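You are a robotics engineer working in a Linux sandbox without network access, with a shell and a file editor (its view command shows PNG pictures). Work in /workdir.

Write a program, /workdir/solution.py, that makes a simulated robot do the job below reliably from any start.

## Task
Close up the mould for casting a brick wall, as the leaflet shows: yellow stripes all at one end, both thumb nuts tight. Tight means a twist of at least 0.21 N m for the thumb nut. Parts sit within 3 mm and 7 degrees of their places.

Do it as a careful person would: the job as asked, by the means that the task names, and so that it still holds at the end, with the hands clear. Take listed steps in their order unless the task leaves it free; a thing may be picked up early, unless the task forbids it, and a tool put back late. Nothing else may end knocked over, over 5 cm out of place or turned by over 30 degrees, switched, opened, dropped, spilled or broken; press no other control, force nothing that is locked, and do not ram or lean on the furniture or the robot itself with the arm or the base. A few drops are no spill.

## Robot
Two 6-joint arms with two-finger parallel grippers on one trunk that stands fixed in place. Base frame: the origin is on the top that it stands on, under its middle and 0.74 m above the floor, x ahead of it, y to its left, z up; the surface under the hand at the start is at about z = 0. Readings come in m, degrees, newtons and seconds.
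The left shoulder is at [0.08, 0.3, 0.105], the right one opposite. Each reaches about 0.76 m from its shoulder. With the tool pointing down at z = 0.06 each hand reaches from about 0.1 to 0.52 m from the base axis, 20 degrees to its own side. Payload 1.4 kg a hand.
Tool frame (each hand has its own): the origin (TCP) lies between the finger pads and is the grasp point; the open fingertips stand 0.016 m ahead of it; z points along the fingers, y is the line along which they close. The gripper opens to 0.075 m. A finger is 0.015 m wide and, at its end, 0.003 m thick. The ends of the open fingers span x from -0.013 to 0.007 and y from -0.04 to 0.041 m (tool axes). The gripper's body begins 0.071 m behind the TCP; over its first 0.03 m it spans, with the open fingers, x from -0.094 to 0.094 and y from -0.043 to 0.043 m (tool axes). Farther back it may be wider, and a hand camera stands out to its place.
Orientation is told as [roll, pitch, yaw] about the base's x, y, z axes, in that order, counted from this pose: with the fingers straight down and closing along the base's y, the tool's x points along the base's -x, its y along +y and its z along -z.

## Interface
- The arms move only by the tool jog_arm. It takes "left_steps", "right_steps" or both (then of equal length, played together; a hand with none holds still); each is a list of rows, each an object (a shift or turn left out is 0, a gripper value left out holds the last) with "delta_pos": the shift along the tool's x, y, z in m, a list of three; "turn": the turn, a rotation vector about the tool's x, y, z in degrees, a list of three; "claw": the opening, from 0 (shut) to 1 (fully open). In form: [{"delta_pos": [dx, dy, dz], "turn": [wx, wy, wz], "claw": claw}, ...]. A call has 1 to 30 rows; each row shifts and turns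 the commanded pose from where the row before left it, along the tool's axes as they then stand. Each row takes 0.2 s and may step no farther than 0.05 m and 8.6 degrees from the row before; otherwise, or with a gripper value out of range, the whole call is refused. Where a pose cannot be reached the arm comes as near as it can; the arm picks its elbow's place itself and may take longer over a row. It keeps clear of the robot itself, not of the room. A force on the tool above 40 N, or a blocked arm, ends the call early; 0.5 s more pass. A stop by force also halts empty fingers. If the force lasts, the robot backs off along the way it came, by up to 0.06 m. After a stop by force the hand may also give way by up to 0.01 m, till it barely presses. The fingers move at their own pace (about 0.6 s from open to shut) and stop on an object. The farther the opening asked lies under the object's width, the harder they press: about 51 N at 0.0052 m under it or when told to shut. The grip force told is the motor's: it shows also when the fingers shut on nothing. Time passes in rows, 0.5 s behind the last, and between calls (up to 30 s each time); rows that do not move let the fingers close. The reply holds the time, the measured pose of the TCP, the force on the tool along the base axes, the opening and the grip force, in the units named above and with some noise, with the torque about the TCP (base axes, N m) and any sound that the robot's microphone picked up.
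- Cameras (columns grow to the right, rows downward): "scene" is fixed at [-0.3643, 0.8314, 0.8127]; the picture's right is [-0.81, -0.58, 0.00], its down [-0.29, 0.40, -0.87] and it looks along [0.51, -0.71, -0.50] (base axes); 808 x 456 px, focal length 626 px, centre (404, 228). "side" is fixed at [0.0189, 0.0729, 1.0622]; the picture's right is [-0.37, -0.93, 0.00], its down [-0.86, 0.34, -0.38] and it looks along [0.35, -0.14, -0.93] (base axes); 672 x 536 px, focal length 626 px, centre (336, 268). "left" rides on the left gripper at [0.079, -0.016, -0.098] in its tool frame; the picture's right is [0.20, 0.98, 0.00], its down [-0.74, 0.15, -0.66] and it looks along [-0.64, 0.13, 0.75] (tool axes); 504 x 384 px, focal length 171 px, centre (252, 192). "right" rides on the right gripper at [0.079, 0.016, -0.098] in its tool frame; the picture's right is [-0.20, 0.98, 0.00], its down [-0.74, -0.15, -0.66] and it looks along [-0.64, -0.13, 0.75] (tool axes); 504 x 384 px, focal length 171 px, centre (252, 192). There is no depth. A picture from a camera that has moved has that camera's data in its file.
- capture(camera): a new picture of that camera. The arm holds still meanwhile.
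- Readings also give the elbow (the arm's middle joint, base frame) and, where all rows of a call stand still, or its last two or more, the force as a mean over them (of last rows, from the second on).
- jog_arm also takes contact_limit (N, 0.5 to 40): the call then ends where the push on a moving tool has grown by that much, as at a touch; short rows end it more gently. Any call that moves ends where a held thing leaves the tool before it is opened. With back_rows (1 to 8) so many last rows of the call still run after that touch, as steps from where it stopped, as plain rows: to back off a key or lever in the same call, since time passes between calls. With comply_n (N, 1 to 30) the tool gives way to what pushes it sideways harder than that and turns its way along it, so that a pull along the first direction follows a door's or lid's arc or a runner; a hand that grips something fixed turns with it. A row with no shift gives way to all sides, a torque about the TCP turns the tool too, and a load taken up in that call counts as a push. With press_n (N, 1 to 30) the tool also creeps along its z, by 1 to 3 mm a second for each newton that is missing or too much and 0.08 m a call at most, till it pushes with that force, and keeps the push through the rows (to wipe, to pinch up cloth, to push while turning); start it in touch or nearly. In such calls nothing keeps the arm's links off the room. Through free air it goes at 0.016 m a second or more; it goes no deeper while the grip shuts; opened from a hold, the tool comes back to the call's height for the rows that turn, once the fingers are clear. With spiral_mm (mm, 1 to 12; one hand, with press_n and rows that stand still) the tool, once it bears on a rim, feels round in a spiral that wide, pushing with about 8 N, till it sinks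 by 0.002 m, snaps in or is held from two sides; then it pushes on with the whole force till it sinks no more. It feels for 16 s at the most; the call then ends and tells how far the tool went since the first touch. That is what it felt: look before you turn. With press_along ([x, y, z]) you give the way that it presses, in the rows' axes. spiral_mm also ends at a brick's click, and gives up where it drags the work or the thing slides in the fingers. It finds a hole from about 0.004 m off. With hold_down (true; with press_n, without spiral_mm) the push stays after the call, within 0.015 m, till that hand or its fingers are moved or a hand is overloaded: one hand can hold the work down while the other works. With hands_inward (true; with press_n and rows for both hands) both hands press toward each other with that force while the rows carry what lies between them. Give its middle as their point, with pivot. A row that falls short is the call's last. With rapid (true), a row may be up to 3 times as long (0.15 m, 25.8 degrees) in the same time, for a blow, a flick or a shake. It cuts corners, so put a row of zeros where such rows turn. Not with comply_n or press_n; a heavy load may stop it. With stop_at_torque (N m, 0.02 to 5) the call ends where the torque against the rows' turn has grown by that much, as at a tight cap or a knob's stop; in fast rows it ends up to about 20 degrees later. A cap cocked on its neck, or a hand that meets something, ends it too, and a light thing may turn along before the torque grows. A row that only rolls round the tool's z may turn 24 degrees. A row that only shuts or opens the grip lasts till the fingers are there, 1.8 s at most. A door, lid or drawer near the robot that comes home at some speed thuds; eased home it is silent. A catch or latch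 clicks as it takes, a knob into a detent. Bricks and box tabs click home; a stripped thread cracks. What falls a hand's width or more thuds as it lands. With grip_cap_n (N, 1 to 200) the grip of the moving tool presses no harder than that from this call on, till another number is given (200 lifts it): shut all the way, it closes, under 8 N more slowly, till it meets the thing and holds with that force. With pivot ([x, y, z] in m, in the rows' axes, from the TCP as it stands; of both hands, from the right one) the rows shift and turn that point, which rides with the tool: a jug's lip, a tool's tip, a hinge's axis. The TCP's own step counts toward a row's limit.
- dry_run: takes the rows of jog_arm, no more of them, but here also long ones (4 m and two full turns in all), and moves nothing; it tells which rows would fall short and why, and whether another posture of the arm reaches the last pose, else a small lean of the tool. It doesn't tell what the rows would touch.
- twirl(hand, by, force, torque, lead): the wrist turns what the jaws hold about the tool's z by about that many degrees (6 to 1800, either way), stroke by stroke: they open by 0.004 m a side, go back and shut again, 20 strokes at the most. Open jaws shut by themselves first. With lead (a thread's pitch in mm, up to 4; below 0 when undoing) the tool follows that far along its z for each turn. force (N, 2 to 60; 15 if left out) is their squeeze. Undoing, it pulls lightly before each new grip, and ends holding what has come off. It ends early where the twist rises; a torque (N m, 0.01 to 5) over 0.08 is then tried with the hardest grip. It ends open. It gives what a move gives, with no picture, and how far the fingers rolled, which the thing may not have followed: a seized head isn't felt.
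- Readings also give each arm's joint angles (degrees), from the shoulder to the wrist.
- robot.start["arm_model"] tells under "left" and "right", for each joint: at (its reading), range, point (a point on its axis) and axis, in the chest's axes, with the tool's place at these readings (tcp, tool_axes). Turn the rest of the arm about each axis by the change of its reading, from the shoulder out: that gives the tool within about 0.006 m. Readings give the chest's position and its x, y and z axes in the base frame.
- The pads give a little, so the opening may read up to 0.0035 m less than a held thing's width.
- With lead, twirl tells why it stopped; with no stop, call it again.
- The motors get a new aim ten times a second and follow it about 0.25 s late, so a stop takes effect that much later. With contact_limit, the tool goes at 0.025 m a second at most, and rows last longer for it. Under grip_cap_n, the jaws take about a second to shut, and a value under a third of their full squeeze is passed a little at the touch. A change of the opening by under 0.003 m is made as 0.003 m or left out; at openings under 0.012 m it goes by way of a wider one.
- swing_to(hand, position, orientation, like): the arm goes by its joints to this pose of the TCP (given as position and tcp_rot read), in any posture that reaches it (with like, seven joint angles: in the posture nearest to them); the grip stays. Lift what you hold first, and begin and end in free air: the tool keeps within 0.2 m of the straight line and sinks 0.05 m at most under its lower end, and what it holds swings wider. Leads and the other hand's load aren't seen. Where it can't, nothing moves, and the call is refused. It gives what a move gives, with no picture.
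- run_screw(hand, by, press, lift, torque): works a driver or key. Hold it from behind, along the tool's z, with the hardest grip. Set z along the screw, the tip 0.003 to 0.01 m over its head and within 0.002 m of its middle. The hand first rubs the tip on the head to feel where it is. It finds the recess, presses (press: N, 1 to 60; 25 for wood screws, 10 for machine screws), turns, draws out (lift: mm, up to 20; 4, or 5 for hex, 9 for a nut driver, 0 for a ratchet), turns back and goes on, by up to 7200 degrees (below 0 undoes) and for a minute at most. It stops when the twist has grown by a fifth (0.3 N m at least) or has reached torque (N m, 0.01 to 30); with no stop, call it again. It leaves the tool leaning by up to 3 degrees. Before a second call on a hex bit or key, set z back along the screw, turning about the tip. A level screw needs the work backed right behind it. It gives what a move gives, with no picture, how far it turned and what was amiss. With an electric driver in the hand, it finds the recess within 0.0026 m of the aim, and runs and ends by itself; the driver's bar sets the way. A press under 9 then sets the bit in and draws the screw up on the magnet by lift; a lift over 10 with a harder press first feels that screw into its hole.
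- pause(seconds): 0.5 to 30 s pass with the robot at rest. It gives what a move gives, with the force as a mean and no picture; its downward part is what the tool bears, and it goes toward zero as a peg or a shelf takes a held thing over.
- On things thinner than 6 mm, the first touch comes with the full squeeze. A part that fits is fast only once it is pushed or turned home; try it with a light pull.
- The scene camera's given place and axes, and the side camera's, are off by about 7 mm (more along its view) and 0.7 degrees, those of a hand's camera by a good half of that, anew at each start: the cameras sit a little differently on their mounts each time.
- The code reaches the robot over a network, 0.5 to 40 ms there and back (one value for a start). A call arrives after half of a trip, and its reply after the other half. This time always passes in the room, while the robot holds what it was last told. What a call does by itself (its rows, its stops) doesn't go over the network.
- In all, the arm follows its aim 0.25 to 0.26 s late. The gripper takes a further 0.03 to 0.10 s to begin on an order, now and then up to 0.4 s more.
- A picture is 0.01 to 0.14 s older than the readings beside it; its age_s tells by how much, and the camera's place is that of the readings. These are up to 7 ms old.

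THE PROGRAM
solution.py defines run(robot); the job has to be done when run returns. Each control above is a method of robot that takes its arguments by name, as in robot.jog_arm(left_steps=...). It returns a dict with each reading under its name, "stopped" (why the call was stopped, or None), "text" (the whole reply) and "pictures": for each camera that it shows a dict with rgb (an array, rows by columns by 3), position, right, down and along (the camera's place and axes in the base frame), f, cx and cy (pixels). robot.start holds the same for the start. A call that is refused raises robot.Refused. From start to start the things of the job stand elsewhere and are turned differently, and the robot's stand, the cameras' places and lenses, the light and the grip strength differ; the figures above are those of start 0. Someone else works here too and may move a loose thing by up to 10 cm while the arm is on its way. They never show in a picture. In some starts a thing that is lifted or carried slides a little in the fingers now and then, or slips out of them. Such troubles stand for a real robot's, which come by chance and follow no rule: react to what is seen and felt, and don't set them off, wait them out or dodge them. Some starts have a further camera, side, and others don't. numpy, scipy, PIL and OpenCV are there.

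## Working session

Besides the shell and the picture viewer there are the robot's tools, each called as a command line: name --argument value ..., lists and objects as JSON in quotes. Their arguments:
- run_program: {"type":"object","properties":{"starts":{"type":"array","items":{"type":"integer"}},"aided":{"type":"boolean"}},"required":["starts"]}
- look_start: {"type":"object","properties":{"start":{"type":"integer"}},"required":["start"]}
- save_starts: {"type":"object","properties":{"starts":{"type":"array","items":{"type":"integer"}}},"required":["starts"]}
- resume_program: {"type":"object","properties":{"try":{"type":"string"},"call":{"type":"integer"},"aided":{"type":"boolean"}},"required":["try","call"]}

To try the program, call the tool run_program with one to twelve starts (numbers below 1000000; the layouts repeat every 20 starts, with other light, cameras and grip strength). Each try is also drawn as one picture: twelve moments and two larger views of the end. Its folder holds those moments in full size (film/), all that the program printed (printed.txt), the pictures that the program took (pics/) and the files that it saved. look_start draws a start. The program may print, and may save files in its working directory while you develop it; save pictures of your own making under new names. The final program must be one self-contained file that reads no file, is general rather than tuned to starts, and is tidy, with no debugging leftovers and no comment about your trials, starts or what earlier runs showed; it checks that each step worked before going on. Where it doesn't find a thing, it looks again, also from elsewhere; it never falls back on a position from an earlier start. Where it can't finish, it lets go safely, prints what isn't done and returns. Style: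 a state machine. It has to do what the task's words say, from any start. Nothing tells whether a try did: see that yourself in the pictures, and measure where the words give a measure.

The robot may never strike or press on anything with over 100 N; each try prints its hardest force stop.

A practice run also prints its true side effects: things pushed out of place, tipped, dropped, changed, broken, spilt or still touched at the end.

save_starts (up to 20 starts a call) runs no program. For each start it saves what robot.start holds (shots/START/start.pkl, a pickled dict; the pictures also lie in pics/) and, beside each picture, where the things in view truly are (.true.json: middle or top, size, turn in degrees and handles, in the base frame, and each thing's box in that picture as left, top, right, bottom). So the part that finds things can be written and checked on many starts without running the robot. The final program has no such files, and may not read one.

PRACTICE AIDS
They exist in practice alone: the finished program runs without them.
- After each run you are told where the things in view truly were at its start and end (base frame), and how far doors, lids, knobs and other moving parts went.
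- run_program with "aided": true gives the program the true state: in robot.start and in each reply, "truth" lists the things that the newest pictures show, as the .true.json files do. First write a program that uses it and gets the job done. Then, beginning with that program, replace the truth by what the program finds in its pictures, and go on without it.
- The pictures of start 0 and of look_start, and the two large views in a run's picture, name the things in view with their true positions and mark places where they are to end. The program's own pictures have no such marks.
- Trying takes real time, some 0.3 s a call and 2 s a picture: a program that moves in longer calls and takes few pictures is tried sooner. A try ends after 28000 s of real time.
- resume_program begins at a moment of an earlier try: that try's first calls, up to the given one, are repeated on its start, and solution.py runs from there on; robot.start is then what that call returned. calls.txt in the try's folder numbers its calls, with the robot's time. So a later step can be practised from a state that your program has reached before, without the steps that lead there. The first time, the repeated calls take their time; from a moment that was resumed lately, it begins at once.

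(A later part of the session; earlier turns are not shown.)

```bash
cd /workdir && cat src/j_*.py; cat dev/wrap.py
```

```text
from i_moves import *


# ---------------------------------------------------------------------------
# The job as a state machine: each state does one thing and returns the next.
# ---------------------------------------------------------------------------

JUST_GRIPPED = np.r_[2 * MM, 0.5 * MM, 0.01 * MM, 1e-4, 1e-4, 0.5 * DEG]
IN_HAND = np.r_[0.4 * MM, 0.3 * MM, 0.3 * MM, 0.2 * DEG, 0.3 * DEG, 0.2 * DEG]
NUDGED = np.r_[MM, MM, 1e-5, 1e-4, 1e-4, 0.35 * DEG]
ON_STUD = np.r_[0.3 * MM, 0.3 * MM, 0.5 * MM, 1e-4, 1e-4, 1e-4]
SOFT_GRIP, FULL_GRIP = 18, 200
TIGHT, SNUG = 0.21, 0.3
MOST_TROUBLES = 8


class Job:
    def __init__(self, robot):
        self.robot = robot
        self.place = Workplace(robot)
        self.seats = leaflet_seats()
        self.seat, self.arm = self.seats[0], self.place.right
        self.move = self.stroke = self.last_seen = None
        self.turning = None

    @property
    def stack(self):
        return self.place.of_kind(BASE) + [seat.part for seat in self.seats if seat.part]

    @property
    def loose(self):
        return [thing for thing in self.place.besides(*self.stack) if thing.kind in KINDS]

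    def seat_pose(self, seat):
        return self.place.of_kind(seat.on)[0].pose @ seat.place

    def offset(self, thing, seat=None):
        """Where a thing is in its seat's frame."""
        return step_of(inverse(nearest_alike(thing.kind, self.seat_pose(seat or self.seat), thing.pose)) @ thing.pose)

    def go(self, tool):
        if not any(self.place.travel(self.arm, self.arm.joints_at(tool)) for _ in range(2)):
            raise Trouble(f"the {self.arm.side} arm found no free way")

    def back_away(self):
        """Draw the hand back out of what is round it, as far as the arm reaches."""
        arm = self.arm
        goals = backed_off(arm.pose, np.array([[1], [0.7], [0.4]]) * BACK_OFF)
        goals = goals[arm.room(arm.joints_at(goals)) > 0]
        if len(goals):
            arm.slide(goals[0], 0.008)

    def lose(self, *things):
        self.place.things = self.place.besides(*things)
        self.last_seen = things[0].middle

    def see_stack(self, view, others):
        """Follow small shifts of what has been built so far."""
        firm = [thing for thing in self.stack if thing.kind is not NUT]
        nuts, before = [thing for thing in self.stack if thing.kind is NUT], firm[0].pose
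        found, expected = fit([view], firm, others + nuts, before, NUDGED)
        for nut in nuts:
            nut.pose = firm[0].pose @ inverse(before) @ nut.pose
        if expected > 60 and found < 0.5:
            raise Trouble("the mould is not where it was")
        return found

    # Finding out where things are.

    def calibrate(self):
        place = self.place
        place.find_mat()
        place.calibrate(place.right, 16)
        place.calibrate(place.left, 11)
        return self.identify

    def identify(self):
        place = self.place
        views, place.views = place.views, []
        leaflet = find_leaflet(views, [])
        if leaflet:
            place.things.append(leaflet)
            place.unknown = [ANY_PART]
        for kind in SEARCH_ORDER:
            place.identify(kind, views)
        place.things += [Thing(RESTS, shift(z=-PLATE.rest) @ plate.pose) for plate in place.of_kind(PLATE)]
        place.unknown = [] if leaflet else [ANY_LEAFLET]
        print("missing", [kind.name for kind in place.missing()])  # dbg
        return self.choose

    def search(self):
        """Look for what is missing: round where it was last seen, then all over the table."""
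        place = self.place
        rounds = [(arm, 10, WORK_SPAN) for arm in place.arms[::-1]]
        if self.last_seen is not None:
            rounds[:0] = [(place.nearer_arm(self.last_seen), count, span_round(self.last_seen, reach))
                          for count, reach in ((5, 0.12), (7, 0.24))]
        self.last_seen = None
        for arm, count, span in rounds:
            views = place.survey(arm, count, span)
            for kind in place.missing():
                place.identify(kind, views, span)
            print("  searched", span.ravel() * 1000, [kind.name for kind in place.missing()], [(t.kind.name, round(tilt_of(t.pose) / DEG), truth(self, t)) for t in place.things[-1:]])  # dbg
            if not set(place.missing()) & set(KINDS):
                return self.choose
        if self.seat.kind in place.missing():
            raise Trouble(f"the {self.seat.kind.name} was not found")
        return self.choose

    def choose(self):
        """Decide on the next part in the leaflet's order, and on how to bring it."""
        empty = [seat for seat in self.seats if not seat.part]
        if self.turning is None and all(seat.step > 7 for seat in empty):
            one, other = (seat for seat in self.seats if seat.kind is NUT)
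            self.turning = [(one, "run_down"), (other, "run_down"), (other, "snug"), (one, "snug"), (other, "tighten")]
        if self.turning:
            return self.reach_nut
        if not empty:
            return self.inspect
        self.seat = empty[0]
        if self.last_seen is not None or {BASE, self.seat.kind} & set(self.place.missing()):
            return self.search
        for seat in (seat for seat in empty if seat.step == empty[0].step):
            end = self.seat_pose(seat)
            for part in sorted(self.loose, key=lambda part: norm(part.middle - self.place.right.shoulder)):
                if part.kind is seat.kind:
                    self.move = Planner(self.place, part).plan(end, hover_height(seat, end))
                    print("==", seat.kind.name, self.move.arm.side, round(self.move.cost, 1), "lean", round(180 - tilt_of(self.move.grasp.pose) / DEG), "" if self.move.spot is None else "relay")  # dbg
                    if np.isfinite(self.move.cost):
                        self.seat, self.arm = seat, self.move.arm
                        return self.approach
        raise Trouble(f"no hand can bring the {self.seat.kind.name}")

    # Taking a part.

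    def approach(self):
        """Bring the open hand over the part, and see that it and its neighbours are still there."""
        place, move, arm, part = self.place, self.move, self.arm, self.move.part
        place.rest(place.other(arm))
        arm.set_fingers(move.grasp.opening(TAKING_GAP))
        self.go(backed_off(move.taking))
        view = place.look(arm)
        before, gone = part.pose, []
        for thing in self.loose:
            if norm(thing.middle - part.middle) < 0.12 + thing.kind.radius:
                trial = Thing(thing.kind, thing.pose)
                found, expected = slide_to_edges([view], trial, place.besides(thing))
                if thing is part:
                    part.pose = trial.pose
                    note(view, "approach", [part], f"{found:.2f} {merit(evidence([view], part, place.besides(part)))[0]:.2f}", (part.pose - before)[:3, 3] * 1000, truth(self, part))  # dbg
                if found < (0.7 if thing.kind.large else 0.45) if thing is part else found < 0.3 and expected > 25:
                    print("  gone", thing.kind.name, round(found, 2), round(expected), truth(self, thing))  # dbg
                    gone.append(thing)
        if gone:
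            self.lose(*gone)
            raise Trouble(f"the {gone[0].kind.name} is not where it was")
        move.taking = part.pose @ inverse(before) @ move.taking
        return self.grip

    def grip(self):
        place, move, arm, part = self.place, self.move, self.arm, self.move.part
        for _ in range(2):
            touched = arm.slide(move.taking, 0.006, contact_limit=12)
            miss = norm((arm.pose - move.taking)[:3, 3])
            if touched or miss < 2.5 * MM:
                break
        print("  at grasp", step_of(inverse(move.taking) @ arm.pose) * MD, arm.force)  # dbg
        if miss < 4.5 * MM:
            arm.set_fingers(0, grip_cap_n=SOFT_GRIP if part.kind.soft else FULL_GRIP)
        if miss >= 4.5 * MM or not -4.5 * MM < arm.width - move.grasp.width < 2 * MM:
            self.lose(part)
            arm.set_fingers(move.grasp.opening(TAKING_GAP))
            raise Trouble(f"the fingers missed the {part.kind.name}")
        return self.lift

    def lift(self):
        """See how the part sits between the pads, then raise it."""
        place, move, arm, part = self.place, self.move, self.arm, self.move.part
        view = place.look(arm)
        before = part.pose  # dbg
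        frame = flat(*arm.pose[:2, 3], yaw_of(arm.pose @ turn(2, np.pi / 2)) + np.pi / 2, arm.pose[2, 3])
        local = inverse(frame) @ part.pose
        wanted = inverse(frame) @ arm.pose @ inverse(move.grasp.pose)
        twist = wrap(step_of(wanted @ inverse(nearest_alike(part.kind, local, wanted)))[5])
        middle = carry(local, [part.kind.middle])[0]
        squash = np.diag([1, min((arm.width + 0.3 * MM) / move.grasp.width, 1) if part.kind.soft else 1, 1, 1])
        part.pose = frame @ flat(middle[0], 0, twist) @ shift(*-middle[:2]) @ local @ squash
        found, _ = fit([view], [part], place.things, frame, JUST_GRIPPED)
        gripped = inverse(arm.pose) @ part.pose @ inverse(squash)
        arm.held = Hold(part.kind, gripped, gripped, squash, arm.width)
        note(view, "grip", [part], f"{found:.2f} w{arm.width * 1000:.1f} tw{twist / DEG:.1f}", (part.pose - before)[:2, 3] * 1000, arm.held.pose[:3, 3] * 1000)  # dbg
        place.things.remove(part)
        self.back_away()
        return self.carry if move.spot is None else self.put_down

    # Bringing it to its seat.

    def aim_for(self, height):
        """The tool's pose that holds the load upright at a height over its seat."""
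        arm, seat = self.arm, self.seat
        end = nearest_alike(seat.kind, self.seat_pose(seat), self.move.leaving @ arm.held.pose)
        return shift(z=height) @ end @ inverse(arm.held.pose)

    def see_load(self, view):
        arm, held = self.arm, self.arm.held
        load = Thing(held.kind, arm.pose @ held.gripped @ held.squash)
        found, _ = fit([view], [load], self.place.things, arm.pose, IN_HAND)
        held.pose = inverse(arm.pose) @ load.pose @ inverse(held.squash)
        return found

    def sight(self):
        """Look at the load over its seat."""
        arm = self.arm
        view = self.place.look(arm)
        before = self.stack[0].pose  # dbg
        found = self.see_load(view)
        seen = self.see_stack(view, [arm.load])
        change = step_of(arm.held.pose @ inverse(arm.held.gripped))  # dbg
        note(view, "sight", [arm.load, *self.stack], f"{seen:.2f} {found:.2f}", (self.stack[0].pose - before)[:2, 3] * 1000, change * MD, self.offset(arm.load) * MD, truth(self, arm.load))  # dbg

    def carry(self):
        self.go(self.aim_for(hover_height(self.seat, self.seat_pose(self.seat))))
        return self.align

    def align(self):
        arm, seat = self.arm, self.seat
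        self.sight()
        for _ in range(2):
            arm.slide(self.aim_for(seat.depth + 3 * MM), 0.004)
            self.sight()
            offset = self.offset(arm.load)
            if norm(offset[:2]) + abs(offset[5]) * seat.kind.size[0] / 2 < 0.7 * MM:
                break
        return self.engage

    def engage(self):
        """Lower the load into the mouth of its guide, feeling for it if it bears on the rim."""
        arm, seat = self.arm, self.seat
        arm.slide(self.aim_for(seat.depth - 4 * MM), 0.002, pressing=True)
        print("  first", self.offset(arm.load) * MD, arm.force)  # dbg
        if self.offset(arm.load)[2] > seat.depth - 1.5 * MM:
            arm.play([arm.aim] * 3, press_n=5, spiral_mm=4, press_along=list(-arm.pose[2, :3]))
            print("  spiral", self.offset(arm.load) * MD, arm.force)  # dbg
        if self.offset(arm.load)[2] > seat.depth - 1.5 * MM:
            self.sight()  # dbg
            raise Trouble(f"the {seat.kind.name} did not go in")
        return self.sink

    def sink(self):
        arm, seat = self.arm, self.seat
        for _ in range(8):
            before = self.offset(arm.load)[2]
            if before < seat.thread + 0.5 * MM:
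                break
            arm.slide(self.aim_for(max(before - 6 * MM, seat.thread - 1.5 * MM)), 0.002, pressing=True)
            print("  down", self.offset(arm.load) * MD, arm.force)  # dbg
            if before - self.offset(arm.load)[2] < 2 * MM:
                break
        self.sight()  # dbg
        return self.release

    def let_go(self, pose):
        arm, part = self.arm, self.move.part
        arm.slide(arm.pose)
        arm.held, part.pose = None, pose
        arm.set_fingers(self.move.grasp.opening(LEAVING_GAP))
        self.place.things.append(part)
        self.back_away()

    def release(self):
        arm, part, seat = self.arm, self.move.part, self.seat
        self.let_go(nearest_alike(seat.kind, self.seat_pose(seat) @ shift(z=seat.thread), arm.load.pose))
        view = self.place.look(arm)
        self.see_stack(view, [part])
        part.pose = nearest_alike(seat.kind, self.seat_pose(seat) @ shift(z=seat.thread), part.pose)
        found, _ = fit([view], [part], self.stack, part.pose, NUDGED)
        note(view, "released", [part, *self.stack], f"{found:.2f}", self.offset(part) * MD, truth(self, part))  # dbg
        if found < 0.4 or norm(self.offset(part)[:2]) > 2.5 * MM:
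            self.lose(part)
            raise Trouble(f"the {seat.kind.name} does not sit in its place")
        seat.part = part
        return self.choose

    def put_down(self):
        """Set the load down on the table, to take it afresh."""
        arm, move = self.arm, self.move
        rest = nearest_alike(move.part.kind, move.spot, move.leaving @ arm.held.pose)
        self.go(backed_off(rest @ inverse(arm.held.pose)))
        self.see_load(self.place.look(arm))
        for height in (6 * MM, -1.5 * MM):
            arm.slide(shift(z=height) @ rest @ inverse(arm.held.pose), 0.004)
        self.let_go(shift(*(arm.load.pose - rest)[:2, 3]) @ rest)
        return self.choose

    # Turning the thumb nuts.

    def see_nut(self):
        """How far the nut is above its seat."""
        seat, nut = self.seat, self.seat.part
        view = self.place.look(self.arm)
        stack = self.stack
        seen = self.see_stack(view, [])
        nut.pose = self.seat_pose(seat) @ shift(z=self.offset(nut)[2])
        found, _ = fit([view], [nut], stack, nut.pose, ON_STUD)
        note(view, "nut", [nut, *stack], f"{seen:.2f} {found:.2f}", self.offset(nut)[:3] * 1000, truth(self, nut))  # dbg
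        if found < 0.5:
            raise Trouble("the thumb nut is not on its stud")
        return self.offset(nut)[2]

    def hand_at_nut(self, angle):
        return self.seat.part.pose @ turn(2, -angle) @ self.stroke.start

    def reach_nut(self):
        place = self.place
        self.seat, task = self.turning[0]
        self.seat.part.pose = self.seat_pose(self.seat) @ shift(z=self.offset(self.seat.part)[2])
        self.stroke = longest_stroke(place, self.seat.part)
        if not self.stroke:
            raise Trouble("no hand can turn the thumb nut")
        self.arm = arm = self.stroke.arm
        print("==", task, arm.side, round(self.stroke.sweep / DEG), "lean", round(180 - tilt_of(self.stroke.start) / DEG))  # dbg
        place.rest(place.other(arm))
        arm.set_fingers(NUT_OPENING)
        self.go(backed_off(self.hand_at_nut(0)))
        self.see_nut()
        arm.slide(self.hand_at_nut(0), 0.008)
        return getattr(self, task)

    def grip_nut(self):
        arm = self.arm
        arm.slide(self.hand_at_nut(0), 0.005)
        arm.set_fingers(0, grip_cap_n=FULL_GRIP)
        if not 0.025 < arm.width < 0.032:
            raise Trouble("the fingers missed the thumb nut")

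    def loose_nut(self, angle):
        """Open the fingers after a stroke of up to this angle, and note how far the nut has come."""
        arm, nut = self.arm, self.seat.part
        turned = wrap(yaw_of(self.hand_at_nut(angle / 2)) - yaw_of(arm.pose)) + angle / 2
        print("  turn", round(angle / DEG), round(turned / DEG), (arm.pose - self.hand_at_nut(turned))[:3, 3] * 1000, arm.force)  # dbg
        arm.slide(arm.pose)
        arm.set_fingers(NUT_OPENING)
        nut.pose = shift(z=-PITCH * turned / (2 * np.pi)) @ nut.pose
        return turned

    def turn_nut(self, angle, pace):
        """One stroke and the way back. True if the nut's resistance ended it."""
        arm = self.arm
        self.grip_nut()
        angles = angle * eased(int(angle / pace) + 2)
        poses = shift(z=-PITCH * angles / (2 * np.pi)) @ self.hand_at_nut(angles)
        stopped = arm.play(arm.told_pose(poses), rapid=pace > 8 * DEG, stop_at_torque=SNUG)
        turned = self.loose_nut(angle)
        arm.play(arm.told_pose(self.hand_at_nut(turned * (1 - eased(int(abs(turned) / (20 * DEG)) + 2)))), rapid=True)
        return bool(stopped)

    def leave_nut(self):
        self.back_away()
        self.turning.pop(0)
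        return self.choose

    def run_down(self):
        """Screw the nut down to just over its collar, so that it does not tip the plate."""
        for _ in range(int(3 * THREAD / PITCH * np.pi / self.stroke.sweep) + 3):
            height = self.see_nut()
            angle = min((height - 0.3 * MM) / PITCH * 2 * np.pi, self.stroke.sweep)
            if angle < 60 * DEG or self.turn_nut(angle, 14 * DEG) and height < 2 * MM:
                return self.leave_nut
        raise Trouble("the thumb nut does not go down")

    def snug(self):
        for _ in range(int(4 * np.pi / self.stroke.sweep) + 2):
            self.see_nut()
            if self.turn_nut(self.stroke.sweep, 5 * DEG):
                return self.tighten
        raise Trouble("the thumb nut does not come to bear")

    def tighten(self):
        """Wind the nut on in small steps, measuring the twist at rest, till it is well over what counts as tight."""
        arm, twist = self.arm, 0
        if self.see_nut() > 2.5 * MM:
            return self.snug
        self.grip_nut()
        log = []  # dbg
        for angle in np.arange(2.5 * DEG, min(self.stroke.sweep, 75 * DEG), 2.5 * DEG):
            stopped = arm.play([arm.told_pose(self.hand_at_nut(angle))] * 2, pressing=True)
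            twist = max(twist, arm.torque[2])
            log.append("%.2f" % arm.torque[2])  # dbg
            if stopped or twist > 2.3 * TIGHT or norm((arm.pose - self.hand_at_nut(angle))[:2, 3]) > 5 * MM:
                break
        print("  prove", *log)  # dbg
        self.loose_nut(angle)
        if twist < 1.7 * TIGHT:
            self.turning[0] = self.seat, "snug"
            raise Trouble("the thumb nut is not tight yet")
        return self.leave_nut

    # Ending, and going on after a trouble.

    def inspect(self):
        """Look the finished mould over; a part that has come off is fetched again."""
        place, middle = self.place, self.stack[0].middle
        self.arm = place.nearer_arm(middle)
        views = place.survey(self.arm, 3, span_round(middle, 0.09))
        for seat in self.seats:
            trial = Thing(seat.kind, seat.part.pose)
            found, expected = fit(views, [trial], place.besides(seat.part), trial.pose, NUDGED)
            print("  inspect", seat.kind.name, round(found, 2), round(expected), self.offset(trial, seat) * MD)  # dbg
            if seat.step == 8 and expected > 20 and found < 0.4:
                self.lose(seat.part)
                self.seat, seat.part = seat, None
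                raise Trouble(f"the {seat.kind.name} has come out")
        return self.park

    def park(self):
        for arm in self.place.arms:
            self.place.rest(arm)
        print("The mould is closed up.")

    def recover(self):
        """Get the hand clear; a load is tried again."""
        arm = self.arm
        if arm.held:
            arm.slide(shift(z=8 * MM) @ arm.pose, 0.003)
            return self.align
        if self.turning:
            arm.set_fingers(NUT_OPENING)
        self.back_away()
        return self.choose

    def work(self, state):
        while state:
            checkpoint(self, state)  # dbg
            try:
                state = state()
            except Trouble as trouble:
                print(f"Trouble: {trouble}.")
                if isinstance(trouble, Dropped):
                    self.lose(self.arm.load)
                    self.arm.held = None
                self.seat.troubles += 1
                state = self.recover if self.seat.troubles < 4 else None


def run(robot):
    job = Job(robot)
    job.work(job.calibrate)
import pickle, time, traceback, os, sys, io, glob, builtins
np.set_printoptions(suppress=True,linewidth=200,precision=1,floatmode='fixed',sign='-')
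MD=np.array([1000]*3+[1/DEG]*3)
RESUME=None; STOP=None; START=None; SHOW=0
LOG=open('log.txt','w',buffering=1) if os.path.basename(os.getcwd())!='dev' else sys.stdout
def print(*a,**k): builtins.print(*a,file=LOG,**k)
class Spy:
    def __init__(s, robot):
        s.robot=robot; s.start=robot.start; s.Refused=robot.Refused; s.n=0; s.t=0; s.truths=[]
    def __getattr__(s,name):
        f=getattr(s.robot,name)
        def call(**k):
            prev=s.__dict__.get('last'); r=f(**k); s.n+=1
            if name!='capture': s.last=r
            if 'out of reach' in r['text'] and prev:
                sd='left' if 'left_steps' in k else 'right'; P=read_pose(prev,sd); J=[]
                for row in k[sd+'_steps']: P=P@motion(np.r_[row['delta_pos'],np.array(row['turn'])*DEG]); J.append(joints_for(sd,P)/DEG)
                print('   [reach]',s.n,[l for l in r['text'].split('\n') if 'out of reach' in l][0][50:400],np.round(J)[:,3].astype(int),np.round(J)[:,4].astype(int))
            0; s.t=r.get('time_s',s.t)
            if name=='capture':
                p=r['pictures'][k['camera']]; os.makedirs('im',exist_ok=True); p['path']=os.path.abspath(f'im/{s.n}.png')
                if r.get('truth'): s.truths.append((s.n,[{k:t.get(k) for k in('name','centre','yaw','tilt','foot_top_z')} for t in r['truth'] if t['name'] in NAMES]))
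            if r.get('stopped'): print('   [stop]',s.n,name,r['stopped'])
            for l in r['text'].split('\n'):
                if l and not l.startswith(('left_','right_','chest','time_s','stopped','left joints','right joints','the right tool went','the left tool went')) and name!='capture' and l[:12] not in s.__dict__.setdefault('odd',[]):
                    print('   [text]',s.n,l[:150])
                    if not any(w in l.lower() for w in('sound','heard','thud','click','crack')): s.odd.append(l[:12])
            return r
        return call
_vi=View.__init__
def _init(s,p,pose):
    _vi(s,p,pose); s.path=p.get('path')
    if s.path: cv2.imwrite(s.path,np.uint8(np.round(s.rgb)))
View.__init__=_init
def _get(s):
    d={k:v for k,v in s.__dict__.items() if k not in('rgb','logs','lines','gradient','grain','tints')}
    for k in('free','robot'): d[k]=cv2.imencode('.png',d[k])[1]
    return d
def _set(s,d):
    s.__dict__.update(d); s.rgb=cv2.imread(s.path)
    for k in('free','robot'): s.__dict__[k]=cv2.imdecode(d[k],0)
View.__getstate__=_get; View.__setstate__=_set
ALLK={k.name:k for k in globals().values() if isinstance(k,Kind)}
class Pk(pickle.Pickler):
    def persistent_id(s,o):
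        if isinstance(o,Spy): return 'robot'
        if isinstance(o,Kind): return o.name
        if isinstance(o,type) and globals().get(o.__name__) is o and o.__name__[0].isupper() and o is not Rotation: return 'c:'+o.__name__
        if isinstance(o,dict) and 'pictures' in o: return pickle.dumps({k:v for k,v in o.items() if k not in('pictures','truth','text')})
        if isinstance(o,dict) and 'rgb' in o and 'cx' in o: return pickle.dumps(dict(o,rgb=None))
class Up(pickle.Unpickler):
    robot=None
    def persistent_load(s,i):
        if isinstance(i,bytes): i=pickle.loads(i); return dict(i,rgb=np.zeros((384,504,3),np.uint8)) if 'rgb' in i else i
        return s.robot if i=='robot' else globals()[i[2:]] if i[:2]=='c:' else ALLK[i]
def save(o,name):
    with open(name,'wb') as f: Pk(f).dump(o)
def restore(name,robot=None):
    u=Up(open(name,'rb')); u.robot=robot; return u.load()
class Done(BaseException): pass
def checkpoint(job,state):
    os.makedirs('ck',exist_ok=True); n=job.robot.n
    save((job,state.__name__),f'ck/{n}.pkl'); print(f'[{n} {job.robot.t:.0f}s] {state.__name__}')
    if STOP and STOP(job,state.__name__): raise Done
def note(view,tag,things,*a):
    os.makedirs('nt',exist_ok=True); n=os.path.basename(view.path)[:-4]
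    save((view,tag,things),f'nt/{n}.pkl'); print(' ',n,tag,*a)
NAMES={'mould clamp base':BASE,'lower mould half':LOWER,'upper mould half':UPPER,'plywood clamp plate':PLATE,'window core':WINDOW,'door core':DOOR,'round vent core':VENT,'pressure collar':COLLAR,'thumb nut':NUT,'air riser':RISER,'pouring cup':CUP}
def truth(job,thing):
    if not job.robot.truths: return ''
    o=np.round((-job.place.stand[:3,3]-[.235,.185,0])/.05)*.05*[1,1,0]+[.235,.185,0]
    L=[t for n,T in job.robot.truths[-1:] for t in T if NAMES.get(t['name']) is thing.kind]
    if not L: return '-'
    t=min(L,key=lambda t:norm(t['centre']-o-thing.middle))
    return f"T{(t['centre']-o-thing.middle)*1000} {t['tilt']}"
def run(robot):
    import warnings; warnings.simplefilter("ignore"); robot=Spy(robot); t0=time.time()
    try:
        if RESUME:
            robot.n=RESUME[1]; job,name=restore(glob.glob(f'/workdir/runs/{RESUME[0]}*/ck/{RESUME[1]}.pkl')[0],robot)
        else: job,name=Job(robot),'calibrate'
        if START: START(job)
        else: job.work(getattr(job,name))
    except Done: pass
    except Exception: print(traceback.format_exc()); builtins.print(traceback.format_exc()[-200:])
    pickle.dump(robot.truths,open('truths.pkl','wb'))
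    print('END',robot.n,'calls',robot.t,'s; real',round(time.time()-t0),'MB',__import__('resource').getrusage(0).ru_maxrss//1024,'cpu',round(time.process_time()))
```

```bash
cd /workdir && cat dev/t_slide.py dev/ck.py dev/lg.sh dev/sub.py dev/n.py dev/st.py; W=200 bash dev/lg.sh 025_start124 '.' | sed -n 1,140p
```

```text
exec(open('/workdir/dev/ck.py').read())
def slid(view,load,others,tool):
    out=[]; frame=flat(*tool[:2,3],yaw_of(tool@turn(2,np.pi/2))+np.pi/2,tool[2,3])
    SL=np.r_[2*MM,.4*MM,2*MM,.3*DEG,2.5*DEG,.3*DEG] if load.kind.large else np.r_[.5*MM,.3*MM,1.5*MM,.2*DEG,.5*DEG,.2*DEG]
    f0,e0=fit([view],[Thing(load.kind,load.pose)],others,tool,IN_HAND)
    for d,p in itertools.product((3,5.5,8),(-8,-4,0,4,8) if load.kind.large else (0,)):
        t=Thing(load.kind,frame@shift(z=-d*MM)@turn(1,p*DEG)@inverse(frame)@load.pose)
        f,e=fit([view],[t],others,frame,SL,(4,2.5,1.5,1,.6,.5) if load.kind.large else (2.5,1.5,1,.6,.5)); out.append((f*min(e/e0,1)**.5,t,d,p,f,e,e0))
    return max(out,key=lambda o:o[0])
for d in sorted(glob.glob('/workdir/runs/02[45]_*')):
    run=os.path.basename(d); L=open(d+'/log.txt').read().split('\n')
    for i,l in enumerate(L):
        w=l.split()
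        if len(w)>3 and w[1]=='sight':
            v,tag,T=nt(run,int(w[0])); load=T[0]; tool=v.pose@v.hand[0]
            f,t,dd,p,*r=slid(v,load,T[1:],tool); tz=re.search(r'T\[.* (-?[\d.]+)\]',l)
            if f>float(w[3])+.14 and load.kind.name[0]!='u' or tz and float(tz[1])<-2.5 and load.kind.name[0]!='u': print(run[-3:],w[0],load.kind.name,w[3],'->%.2f'%f,np.array(r),(t.middle-load.middle)*1000,l[l.find('T['):])
import sys,glob,re,os,subprocess
_s=''
for f in sorted(glob.glob('/workdir/src/[a-z]_*.py')): _s+=re.sub(r'^from [a-z]_\w+ import \*\n','',open(f).read(),flags=re.M)+'\n'
open('/tmp/all.py','w').write(_s+open('/workdir/dev/wrap.py').read()); os.chdir('/workdir/dev')
exec(compile(open('/tmp/all.py').read(),'/tmp/all.py','exec'))
np.set_printoptions(precision=2)
def R(run): return sorted(glob.glob(f'/workdir/runs/{run}*'))[0]
def job_at(run,n): return restore(f'{R(run)}/ck/{n}.pkl')[0]
def nt(run,n): return restore(f'{R(run)}/nt/{n}.pkl')
def show(name,im): cv2.imwrite(f'/workdir/v/{name}.png',np.ascontiguousarray(im[...,::-1]))
def grid(ims,cols):
    h=max(i.shape[0] for i in ims); w=max(i.shape[1] for i in ims)
    ims=[np.pad(i,((0,h-i.shape[0]),(0,w-i.shape[1]),(0,0))) for i in ims]; ims+=[ims[0]*0]*(-len(ims)%cols)
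    return np.vstack([np.hstack(ims[i:i+cols]) for i in range(0,len(ims),cols)])
def overlay(v,things,size=400,pad=12,others=(),dots=True,label='',box=None):
    if box is None:
        c=v.project(carry(things[0].pose,things[0].kind.corners))[0]; box=np.r_[c.min(0)-pad,c.max(0)+pad]
    x0,y0,x1,y1=np.clip(box,[0,0,4,4],[500,380,504,384]).astype(int); k=size/max(x1-x0,y1-y0,1)
    im=cv2.resize(np.uint8(v.rgb[y0:y1,x0:x1]),None,fx=k,fy=k,interpolation=cv2.INTER_CUBIC)
    for i,t in enumerate(things if dots else []):
        for q in (v.project(seen_edges(v,t,[*things,*others])[0])[0]-[x0,y0]+.5)*k-.5:
            if 0<=q[0]<im.shape[1]-1 and 0<=q[1]<im.shape[0]-1: cv2.circle(im,(int(round(q[0])),int(round(q[1]))),int(k>5),(0,255,255) if i==0 else (255,0,255),-1)
    cv2.putText(im,label,(2,12),0,.45,(255,255,0),1); return im
def notes(run,ns,cols=4,**k): show('a',grid([overlay(v,T,label=f'{n} {tag}',**k) for n in ns for v,tag,T in [nt(run,n)]],cols))
def org(s): return np.r_[np.array({2:(0,-.3),3:(-.05,-.25),5:(0,-.2),6:(0,-.1),7:(-.05,0),9:(0,-.05),13:(-.1,-.1),15:(-.05,-.1),16:(-.1,0),19:(0,-.2)}.get(s%20,(0,0)))+[.235,.185],0]
def scatter(x,y,c,lab='',S=420):
    im=np.full((S,S,3),255,np.uint8); x0,x1,y0,y1=x.min(),x.max(),y.min(),y.max()
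    for a,b,k in zip(x,y,c): cv2.circle(im,(int(15+(a-x0)/(x1-x0)*(S-30)),int(S-15-(b-y0)/(y1-y0)*(S-45))),2,(220,0,0) if k else (0,160,0),-1)
    cv2.putText(im,f'{lab} x {x0:.0f}..{x1:.0f} y {y0:.0f}..{y1:.0f}',(3,14),0,.45,(0,0,0),1); im[-1]=im[:,-1]=0; return im
#!/bin/bash
# usage: lg.sh run [grep pattern]
for d in /workdir/runs/$1*; do echo "## $(basename $d)"; grep -v '^\[[0-9]* [0-9]*s\]\|^    \|^  File' $d/log.txt | sed 's/  */ /g; s/\[ /[/g; s/\b0\.0\b/0/g' | grep -E "${2:-.}" | cut -c1-${W:-170}; done
def sub(f,a,b,n=1):
    f='/workdir/src/'+[x for x in __import__('os').listdir('/workdir/src') if x.startswith(f+'_')][0] if len(f)==1 else f
    s=open(f).read(); assert s.count(a)>=1,(f,a); open(f,'w').write(s.replace(a,b) if n==0 else s.replace(a,b,n))
exec(open('/workdir/dev/ck.py').read())
ns=sorted(int(os.path.basename(f)[:-4]) for f in glob.glob(R(sys.argv[1])+'/nt/*.pkl'))
if len(sys.argv)>2: ns=eval(sys.argv[2])
notes(sys.argv[1],ns[-12:],pad=25,size=320)
import re,glob,sys,numpy as np
np.set_printoptions(suppress=True,precision=1,linewidth=200)
V=lambda s:[np.array(x.split(),float) for x in re.findall(r'\[([-\d. ]+)\]',s)]
rows={}
for d in sorted(sum((glob.glob(f'/workdir/runs/{r}*') for r in sys.argv[1:]),[])):
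    kind=None
    for l in open(d+'/log.txt'):
        if l.startswith('=='): kind=re.match(r'== (.*?) (left|right)',l)[1]
        w=l.split()
        if len(w)>3 and w[1] in('sight','approach','grip','released','nut'):
            f=float(w[3] if w[1] in('sight','nut') else w[2]); rows.setdefault((w[1],kind),[]).append(f)
            if w[1] in('sight','nut'): rows.setdefault(('stack',kind),[]).append(float(w[2]))
            v=V(l); T=re.search(r'T\[([-\d. ]+)\] (\d+)',l)
            if w[1]=='sight' and (np.abs(v[1][:3]).max()>2.5 or np.abs(v[1][3:]).max()>2 or f<.45): print(d[-3:],kind,re.sub(r'\s+',' ',l)[:150])
for k in sorted(rows): r=np.sort(rows[k]); print(k[0][:5],k[1][:6],len(r),' '.join('%.2f'%x for x in (r[0],r[min(1,len(r)-1)],np.median(r))),end=' | ')
## 025_start124*grep: /workdir/runs/025_start124*/log.txt: No such file or directory
```

View /workdir/start0/pics/000_scene.png

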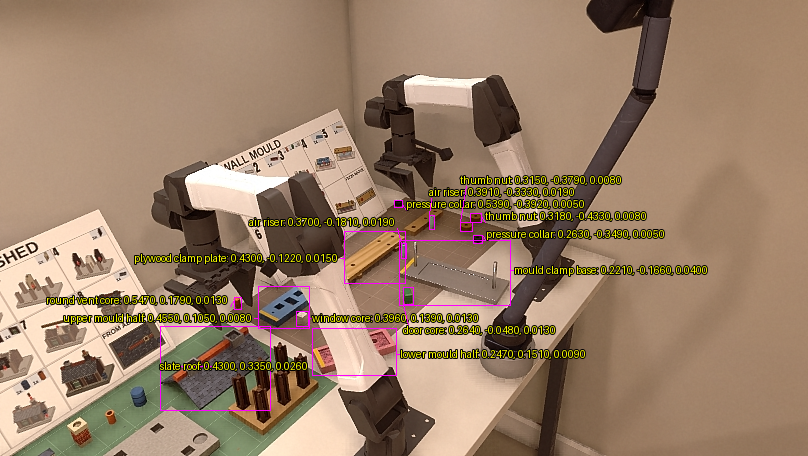

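```bash
cd /workdir && ls runs | tail -20; W=190 bash dev/lg.sh 025_start128 '.' | sed -n 1,130p; grep -h 'text' runs/02[45]*/log.txt | sed 's/.*\[text\] [0-9]* //' | sed 's/[0-9.]\+/N/g' | sort | uniq -c | sort -rn | head -20;  grep -h '\[stop' runs/02[45]*/log.txt | sed 's/.*\[stop\] [0-9]* //' | sed 's/[0-9.]\+/N/g' | sort | uniq -c | sort -rn | head -20
```

```text
023_start101
024_start120
024_start122
024_start123
024_start124
024_start125
024_start126
024_start127
024_start128
024_start129
024_start130
025_start123
025_start125
025_start126
025_start127
025_start128
025_start129
025_start130
025_start131
026_start0
## 025_start128
grain right 1.2896615 2
grain left 1.3485389 2
 confirm window core [320.3 -54.4 12.5] 0.66 0.73
missing []
== lower mould half right 0.5 lean 15 
 136 approach 0.95 1.34 [-0.1 -0.2 -0] T[0.4 -0.5 0] 0
 at grasp [0.1 -1.4 0.4 0 -0.1 -0.4] [0.4 -0.4 -0.4]
 140 grip 0.90 w54.2 tw0.3 [0.4 0.9] [2.3 0.1 21.2]
 144 sight 0.88 0.92 [-0.1 0] [0.6 -0.6 0 -0 0.1 0.1] [2.0 1.6 31.7 0.2 -0.3 0.5] T[0.4 -0.4 0.3] 1
 147 sight 0.87 0.92 [0 -0.1] [0.1 -0.5 0.5 -0 0.1 0.1] [-0.5 0.1 7.9 -0.2 -0.2 -0.3] T[-0.5 0 0.1] 0
 150 sight 0.87 0.91 [-0 -0.1] [0.6 -0.6 0.4 -0 0 -0] [-0.8 0.6 6.2 0.2 0 -0.3] T[0.5 -0.4 -0.2] 0
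 first [-0.1 0.4 -0.5 -0.1 0.1 -0.1] [-0.5 -1.3 5.7]
 153 sight 0.85 0.91 [0.1 0.1] [0.3 -0.5 -0.4 -0 -0.2 -0] [-0.2 0.5 0.3 -0.1 0.4 -0.1] T[-0.1 -0.8 -0.3] 0
 158 released 0.96 [-0.2 -0.2 -0 -0 -0 -0] T[-0.1 -0.8 0] 0
== window core right 1.2 lean 0 
 162 approach 0.74 0.82 [-0.1 -0.3 -0] T[0.2 -0.8 0.5] 0
 at grasp [-0 -0.9 -0.8 0 -0 0.3] [0.2 0.3 0.4]
 166 grip 0.85 w14.8 tw-0.3 [-1.0 -1.7] [-2.1 -0.4 28.6]
 170 sight 0.94 0.83 [0.1 -0.3] [0.1 0.1 0.1 -0 -0.1 -0] [1.6 -0.8 30.0 0.1 -0.7 0.1] T[-0.4 -0.8 0.5] 0
 173 sight 0.95 0.81 [-0 0.1] [0 -0 0 -0 -0.1 -0] [-1.2 1.0 10.0 0 0.1 -0.1] T[-0.4 -1.3 0.5] 0
 176 sight 0.95 0.77 [-0 0] [0 0.1 0.1 -0 -0.2 0] [-0.1 -0.1 10.2 -0.1 0.1 0] T[-0.6 -0.8 0.3] 0
 first [-0.6 -0.3 3.0 -0.2 0.2 -0.1] [0.1 0.7 0.9]
 down [-0.4 -0.3 -0.2 -0.1 0.2 -0.1] [0.5 0.1 6.5]
 180 sight 0.94 0.75 [0.1 -0.1] [0.1 -0.1 0 0 0 -0] [-0.1 0 0.2 0.2 0.2 -0.1] T[-0.6 -0.5 -0.7] 0
 185 released 0.79 [-0.1 -0.2 0 -0 0 0] T[-0.7 -0.8 0.5] 0
== vent core left 1.6 lean 0 
 190 approach 0.89 1.05 [0.3 -0.3 -0] T[0.1 -0.7 0.5] 0
 at grasp [0.1 0.4 -0.8 0.2 0.1 -0.2] [-0.7 -0.2 0.5]
 194 grip 0.80 w11.3 tw-0 [1.4 1.1] [-1.5 0.6 28.5]
 198 sight 0.86 0.51 [-0.1 0.3] [0.4 -0.3 0.2 0 0.1 0] [-0 0.8 28.6 -0.1 -0.1 0] T[-0.3 -1.3 -0.1] 0
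 201 sight 0.87 0.51 [-0 -0.1] [0.3 0.2 0.1 -0.1 0.1 -0] [-0.2 0.7 10.7 -0.1 -0.1 0] T[-0.2 -2.0 -0.2] 0
 204 sight 0.87 0.59 [0 -0.1] [0.6 0.1 0.2 -0 0.1 -0] [0 0.6 10.1 -0.1 -0.1 0] T[0.5 -2.1 0.4] 0
 first [0.5 1.5 5.2 0.5 0.4 0] [-0.2 0.7 4.8]
 down [0.2 1.0 -0.4 0.4 0.3 -0] [0.5 -1.1 5.5]
 208 sight 0.85 0.38 [-0.2 -0.1] [0.2 -0.1 0.1 -0 0 0] [0.9 -0.3 -0.1 0.4 0.2 -0] T[-0.5 -1.6 0.6] 0
 213 released 0.83 [-0 -0.2 0 0 0 -0] T[-0.3 -1.0 0.5] 0
== window core left 5.3 lean 15 
 217 approach 0.65 0.72 [-0 -0 0] T[-0.2 -0.5 0.5] 0
 at grasp [-0.6 -0.6 -1.0 0.2 0.1 -0.3] [0.5 0.8 1.1]
 221 grip 0.80 w14.8 tw0.3 [0.7 -0.1] [-5.2 0.1 27.7]
 226 sight 0.93 0.85 [-0.1 -0.2] [0.2 0.1 0.1 -0 -0 0] [2.5 0.2 29.6 0.7 0.3 0.2] T[0.7 -0.8 -0.1] 1
 229 sight 0.91 0.87 [-0 -0] [0 0.2 -0 -0 -0 -0] [0.5 0.6 11.6 -0.1 -0.1 -0.2] T[0.8 -0.9 -0.1] 0
 232 sight 0.90 0.87 [0 -0] [0.2 -0.1 0.1 0 -0.1 -0] [-0.2 0.5 9.3 -0 -0.2 -0.3] T[0.9 -0.3 0.3] 0
 first [0.8 -1.3 6.3 -0.5 0 -0.1] [-1.0 1.2 4.7]
 [stop] 234 jog_arm stopped in row 3 (left hand): it sank and bears again, or is held from two sides; the commanded pose is now the measured one
 spiral [1.3 -1.4 0.1 -0.6 -0.3 0.4] [-1.3 1.1 5.2]
 236 sight 0.90 0.86 [0.1 -0.1] [0.3 0.2 0.1 -0 0 0] [-0 -0.3 0.1 -0.7 -0.2 0.2] T[0.1 -1.1 0.4] 1
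 241 released 0.60 [-0.3 -0.4 0 0 0 -0] T[-0.2 -1.0 0.5] 0
== door core right 1.0 lean 0 
 247 approach 0.80 0.88 [0.2 0.1 -0] T[-0.5 -0.9 0.5] 0
 at grasp [-1.0 -0.3 -0.7 0 0.1 -0.3] [0.5 -0.2 0.4]
 251 grip 0.83 w26.9 tw0.3 [1.0 -0.3] [0.5 -0.2 27.9]
 255 sight 0.89 0.83 [0.2 -0.1] [0.2 -0.6 0.1 0.1 -0.2 -0.1] [-1.2 -0.6 29.0 -0.1 -0.2 0.1] T[-0.6 0.1 0.5] 0
 258 sight 0.87 0.86 [-0 -0] [0.4 -0.3 0.1 0.1 -0.1 -0] [0.7 -0.3 10.6 0.2 -0.1 -0.1] T[-0.4 -0.6 -0.1] 0
 261 sight 0.89 0.83 [-0 0] [0.4 -0.3 0.2 0.1 -0.1 -0] [0.9 0.2 10.2 0.2 -0.1 -0.2] T[-0.8 -0.1 0.3] 0
 first [-0.3 0 3.5 -0.3 0.2 -0.1] [0.1 0.5 1.5]
 down [-0.2 -0.1 -0.2 -0.3 0.2 -0.1] [0.3 -0.9 7.8]
 265 sight 0.88 0.79 [-0.1 0] [0.5 -0.2 0.2 0 0 -0] [-0 -0.3 -0 -0.2 0.4 -0.3] T[0.3 0.1 0.6] 1
 270 released 0.73 [-0.3 -0 -0 -0 0 0.1] T[-0.4 -0.5 0.5] 0
== upper mould half left 1.8 lean 22 
 275 approach 0.98 1.14 [0 -0.1 0] T[0.1 -0.2 0] 0
 at grasp [-1.2 0.3 -0.6 -0 -0.1 0] [0.5 0.4 -0.3]
 279 grip 0.96 w54.2 tw-0 [0.5 -0.3] [-14.1 1.2 28.8]
 283 sight 0.81 0.38 [0.2 0.1] [-0.6 -1.0 0.1 -0 0.4 -0.2] [2.7 -1.5 21.6 0 -0.8 -0.4] T[-0.4 -1.0 -2.5] 5
 286 sight 0.83 0.46 [-0.2 -0.1] [-0.9 -0.9 0.2 -0 0.6 -0.2] [-1.2 -0.4 15.9 -0.2 -0.2 0.1] T[0.5 -0.9 -2.8] 4
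 289 sight 0.81 0.49 [0.1 0.1] [-0.8 -0.6 0.1 -0 0.7 -0] [-0.3 -0.4 12.2 -0.1 -0.3 -0.1] T[0.3 -0.1 -3.1] 4
 first [0.2 -0.6 8.6 0 -0 -0.2] [0.1 -1.9 -0.4]
 down [-0.2 -0.4 5.3 0 0.2 -0.2] [-0.3 -2.8 1.0]
 down [0.5 -0.5 2.1 0 0.2 -0.2] [-0.1 0.2 1.5]
 down [0.6 -1.0 1.2 -0.1 0.2 -0.2] [0.5 0.1 -0.2]
 295 sight 0.87 0.95 [-0.2 -0] [-0.5 -1.2 1.5 0.2 0.9 -0] [1.0 0.2 0.2 0.2 0.1 -0.3] T[0.9 -0.9 -0.2] 0
 300 released 0.95 [0.8 -0 -0 -0 0 -0.2] T[0.6 -1.1 0.1] 0
== clamp plate right 0.1 lean 0 
 305 approach 0.99 1.46 [0.1 -0.2 0] T[-0.4 -0.4 -0] 0
 at grasp [-1.4 -0 0.6 0.2 0.2 -0.2] [-0.3 -0.4 -0.6]
 309 grip 0.96 w53.0 tw0.3 [-0.1 0] [-0.2 0.3 17.7]
 313 sight 0.94 0.96 [-0.1 -0.3] [-0.2 -0.8 -0 0.1 0.1 0.1] [-0.8 3.1 44.5 0.1 0.1 0.3] T[0.2 -0.2 0.5] 0
 316 sight 0.93 0.96 [0 0] [-0.1 -0.9 0.2 0.1 0.1 0] [-0.5 -0.3 40.6 -0 -0.1 -0.2] T[-0.4 -0.5 0.5] 0
 319 sight 0.93 0.97 [0 0] [-0.3 -0.9 -0.1 0.1 0.1 -0.1] [0.3 -0.3 39.4 0.1 -0.1 -0.1] T[0.3 -0.8 0.6] 0
 first [-0.2 -0.1 33.6 -0 -0.1 -0.2] [0.7 -0.5 -0.2]
 down [-0.5 -0.3 28.6 -0 -0.1 -0.2] [0.3 0.8 -0.6]
 down [-0.4 -0.3 23.4 -0 -0 -0.3] [-0.2 -1.4 -0.1]
 down [-0.4 -0.6 18.4 0 -0 -0.2] [-0.1 -0.2 -0.2]
 down [-0.5 -0.8 13.4 0 -0.1 -0.2] [-0.1 0.2 -0.5]
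 down [-1.0 -0.6 8.1 0 -0 -0.3] [0.4 0.5 -0.4]
 down [-0.5 -0.7 3.3 0.1 -0.1 -0.2] [-0.3 -0.1 -0.8]
 down [-1.0 -0.6 -0.3 0 -0.1 -0.3] [-0.5 0 2.0]
 329 sight 0.80 0.96 [-0.2 -0.1] [-0.2 -0.9 -0 0.1 -0 0] [-0.4 -1.1 -0.2 0 -0.1 -0.1] T[-0.4 -0.2 0.2] 0
 334 released 0.94 [-0.2 -1.0 -0 -0 -0 -0.1] T[-0.4 -0.4 0.1] 0
== collar right 0.3 lean 0 
 338 approach 0.95 1.04 [0.1 -0.2 -0] T[-0.4 -0.3 0] 0
 at grasp [-0 -0.1 0.2 0.1 0.2 -0.3] [-0.5 0.7 0.8]
 342 grip 0.69 w20.7 tw-0 [0.2 -0.6] [-1.2 -0.5 17.7]
 346 sight 0.98 0.67 [-0.1 0] [0 0 0 0 -0 -0] [0.8 -0.4 36.3 -0.2 -0.6 -0] T[0.2 -0.7 0.7] 1
 349 sight 0.98 0.68 [0 -0] [-0.1 0.1 0.1 -0 0 -0] [-1.0 -0.4 30.7 -0 0.3 0] T[-0.4 -0.8 0.3] 0
 352 sight 0.98 0.68 [0 0] [-0 -0.1 0.1 0 0 0] [-0.5 -0.3 29.8 -0 0.4 -0] T[0.2 -1.0 0.2] 0
 first [0.5 -0 23.7 0 0 -0] [0.2 0.2 -0.1]
 down [0.1 -0.2 17.9 0 0 0] [-0.4 -0.6 0.6]
 down [0.1 -0 11.7 0 0 0] [1.0 0.3 1.0]
 down [0.2 -0.3 5.8 0.1 -0.3 0] [-0.7 -0.2 0.1]
 down [0.7 -0.4 -0 0.1 -0.3 -0] [-0.5 -0.7 -0.1]
 359 sight 0.91 0.54 [0 -0.1] [-0 -0.1 -0 -0 0 0] [0.7 0.3 0.1 0.1 -0.3 -0] T[-0.4 -0.2 -0.1] 0
 364 released 0.80 [0.5 0.7 -0 0 0 0] T[-0.1 -0.5 0] 0
== collar right 0.3 lean 0 
 368 approach 0.95 1.01 [0.1 -0.3 -0] T[-0 -0.1 0] 0
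 at grasp [2.2 1.0 -0.6 -0.2 0.5 -0.3] [-0.1 0.3 0.8]
 372 grip 0.51 w20.7 tw0.0 [0.9 1.1] [-3.8 -0.3 19.1]
 376 sight 0.91 0.70 [-0.1 -0.2] [0.3 0.2 0.3 -0 0.1 -0] [0.8 1.0 35.0 0.1 0.5 0] T[-0.1 -0.3 0.1] 0
 379 sight 0.91 0.69 [-0 0] [0.4 0.1 0.3 -0 0.1 -0] [-0.3 1.1 30.6 0.1 0.1 0] T[0.5 -0.3 0.5] 0
 382 sight 0.91 0.71 [0 0] [0.2 0.3 0.3 -0 0.1 -0] [-0.8 -0.4 29.3 -0.2 -0 -0] T[0.5 -0.3 -0.2] 0
 first [0.4 0 23.3 -0.3 -0 0] [-1.0 -0.8 0]
 down [0.1 0.7 16.7 0.2 -0.2 -0] [0.3 0.7 0.7]
 down [1.3 -0.3 10.6 0.2 -0.3 -0] [-0.4 1.6 0.2]
 down [0.1 -0.3 5.2 0.2 -0.2 -0] [0 0.7 0.1]
 down [0.3 -0.3 -0.5 0.2 -0.2 0] [-0.7 -0.4 1.1]
 389 sight 0.94 0.44 [-0 0.2] [0.2 -0 0.1 -0 0 0] [0.4 0.1 -0 0.1 -0.2 0] T[0.3 -0.7 0.1] 0
 394 released 0.73 [0.4 0 0 0 0 -0] T[0.3 -0.4 0.1] 0
== thumb nut right 0 lean 0 
 398 approach 0.94 1.04 [0.2 -0.3 -0] T[0.3 -0.3 0.5] 0
 at grasp [0.3 -0.3 -0.4 -0.1 -0.1 0.6] [-0.5 -0.1 0.8]
 402 grip 0.81 w28.5 tw0.0 [-0.9 -0.5] [-1.0 -0.5 18.2]
 406 sight 0.95 0.73 [0.1 0.1] [0.4 0.1 0.4 -0 0.2 0] [0.5 0.3 25.9 -0.2 -0.3 -0] T[0.2 -0.2 -0.4] 1
 409 sight 0.93 0.87 [0.1 -0] [0.3 0.2 0.3 -0 0.2 -0] [-0.4 0.3 20.7 0.2 0.3 -0] T[0.3 -0.3 -0.2] 0
 first [-0.4 -0.8 13.5 0.2 0.3 -0] [0 -0.4 -0.7]
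 down [0.1 -0.3 8.0 0.4 0.3 -0] [0.3 -1.1 0]
 down [-0.2 -0.6 7.6 0.3 0.2 0] [2.0 1.3 6.2]
 414 sight 0.92 0.88 [-0 -0.1] [0.8 -0 0.5 -0 0.2 0] [-0.2 0.3 7.8 0.3 0.3 -0] T[0.3 -0.4 -0.2] 0
 419 released 0.93 [0.1 -0.1 7.0 0 0 -0] T[-0.3 -0.6 0.5] 0
== thumb nut right 0 lean 0 
     10 right joints allow a turn about the tool's z of: [N, -N]
     10 left joints allow a turn about the tool's z of: [N, -N]
      3 right hand out of reach, approached as far as the arm can: row N (row N: joint N at its end (N is at the shoulder); short by N m and N degrees
      3 left hand out of reach, approached as far as the arm can: row N (row N: joint N at its end (N is at the shoulder); short by N m and N degrees)
      2 the right tool went since the first touch: [-N, N, -N]
      1 the right tool went since the first touch: [N, N, -N]
      1 the left tool went since the first touch: [N, N, -N]
      1 right hand out of reach, approached as far as the arm can: row N (row N: joint N at its end (N is at the shoulder); short by N m and N degrees)
      1 heard: thud
     22 jog_arm stopped in row N (right hand): it sank and bears again, or is held from two sides; the commanded pose is now the measured one
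     14 jog_arm stopped in row N (right hand): the torque grew by the amount asked; the commanded pose is now the measured one
      3 jog_arm stopped in row N (right hand): the held thing left the tool; the commanded pose is now the measured one
      3 jog_arm stopped in row N (left hand): it sank and bears again, or is held from two sides; the commanded pose is now the measured one
      2 jog_arm stopped in row N (right hand): the force on the tool changed by as much as was asked; the commanded pose now lies on the row's line, as far along as the tool got
      1 jog_arm stopped in row N (left hand): the held thing left the tool; the commanded pose is now the measured one
      1 jog_arm stopped in row N (left hand): the force on the tool changed by as much as was asked; the commanded pose now lies on the row's line, as far along as the tool got
```

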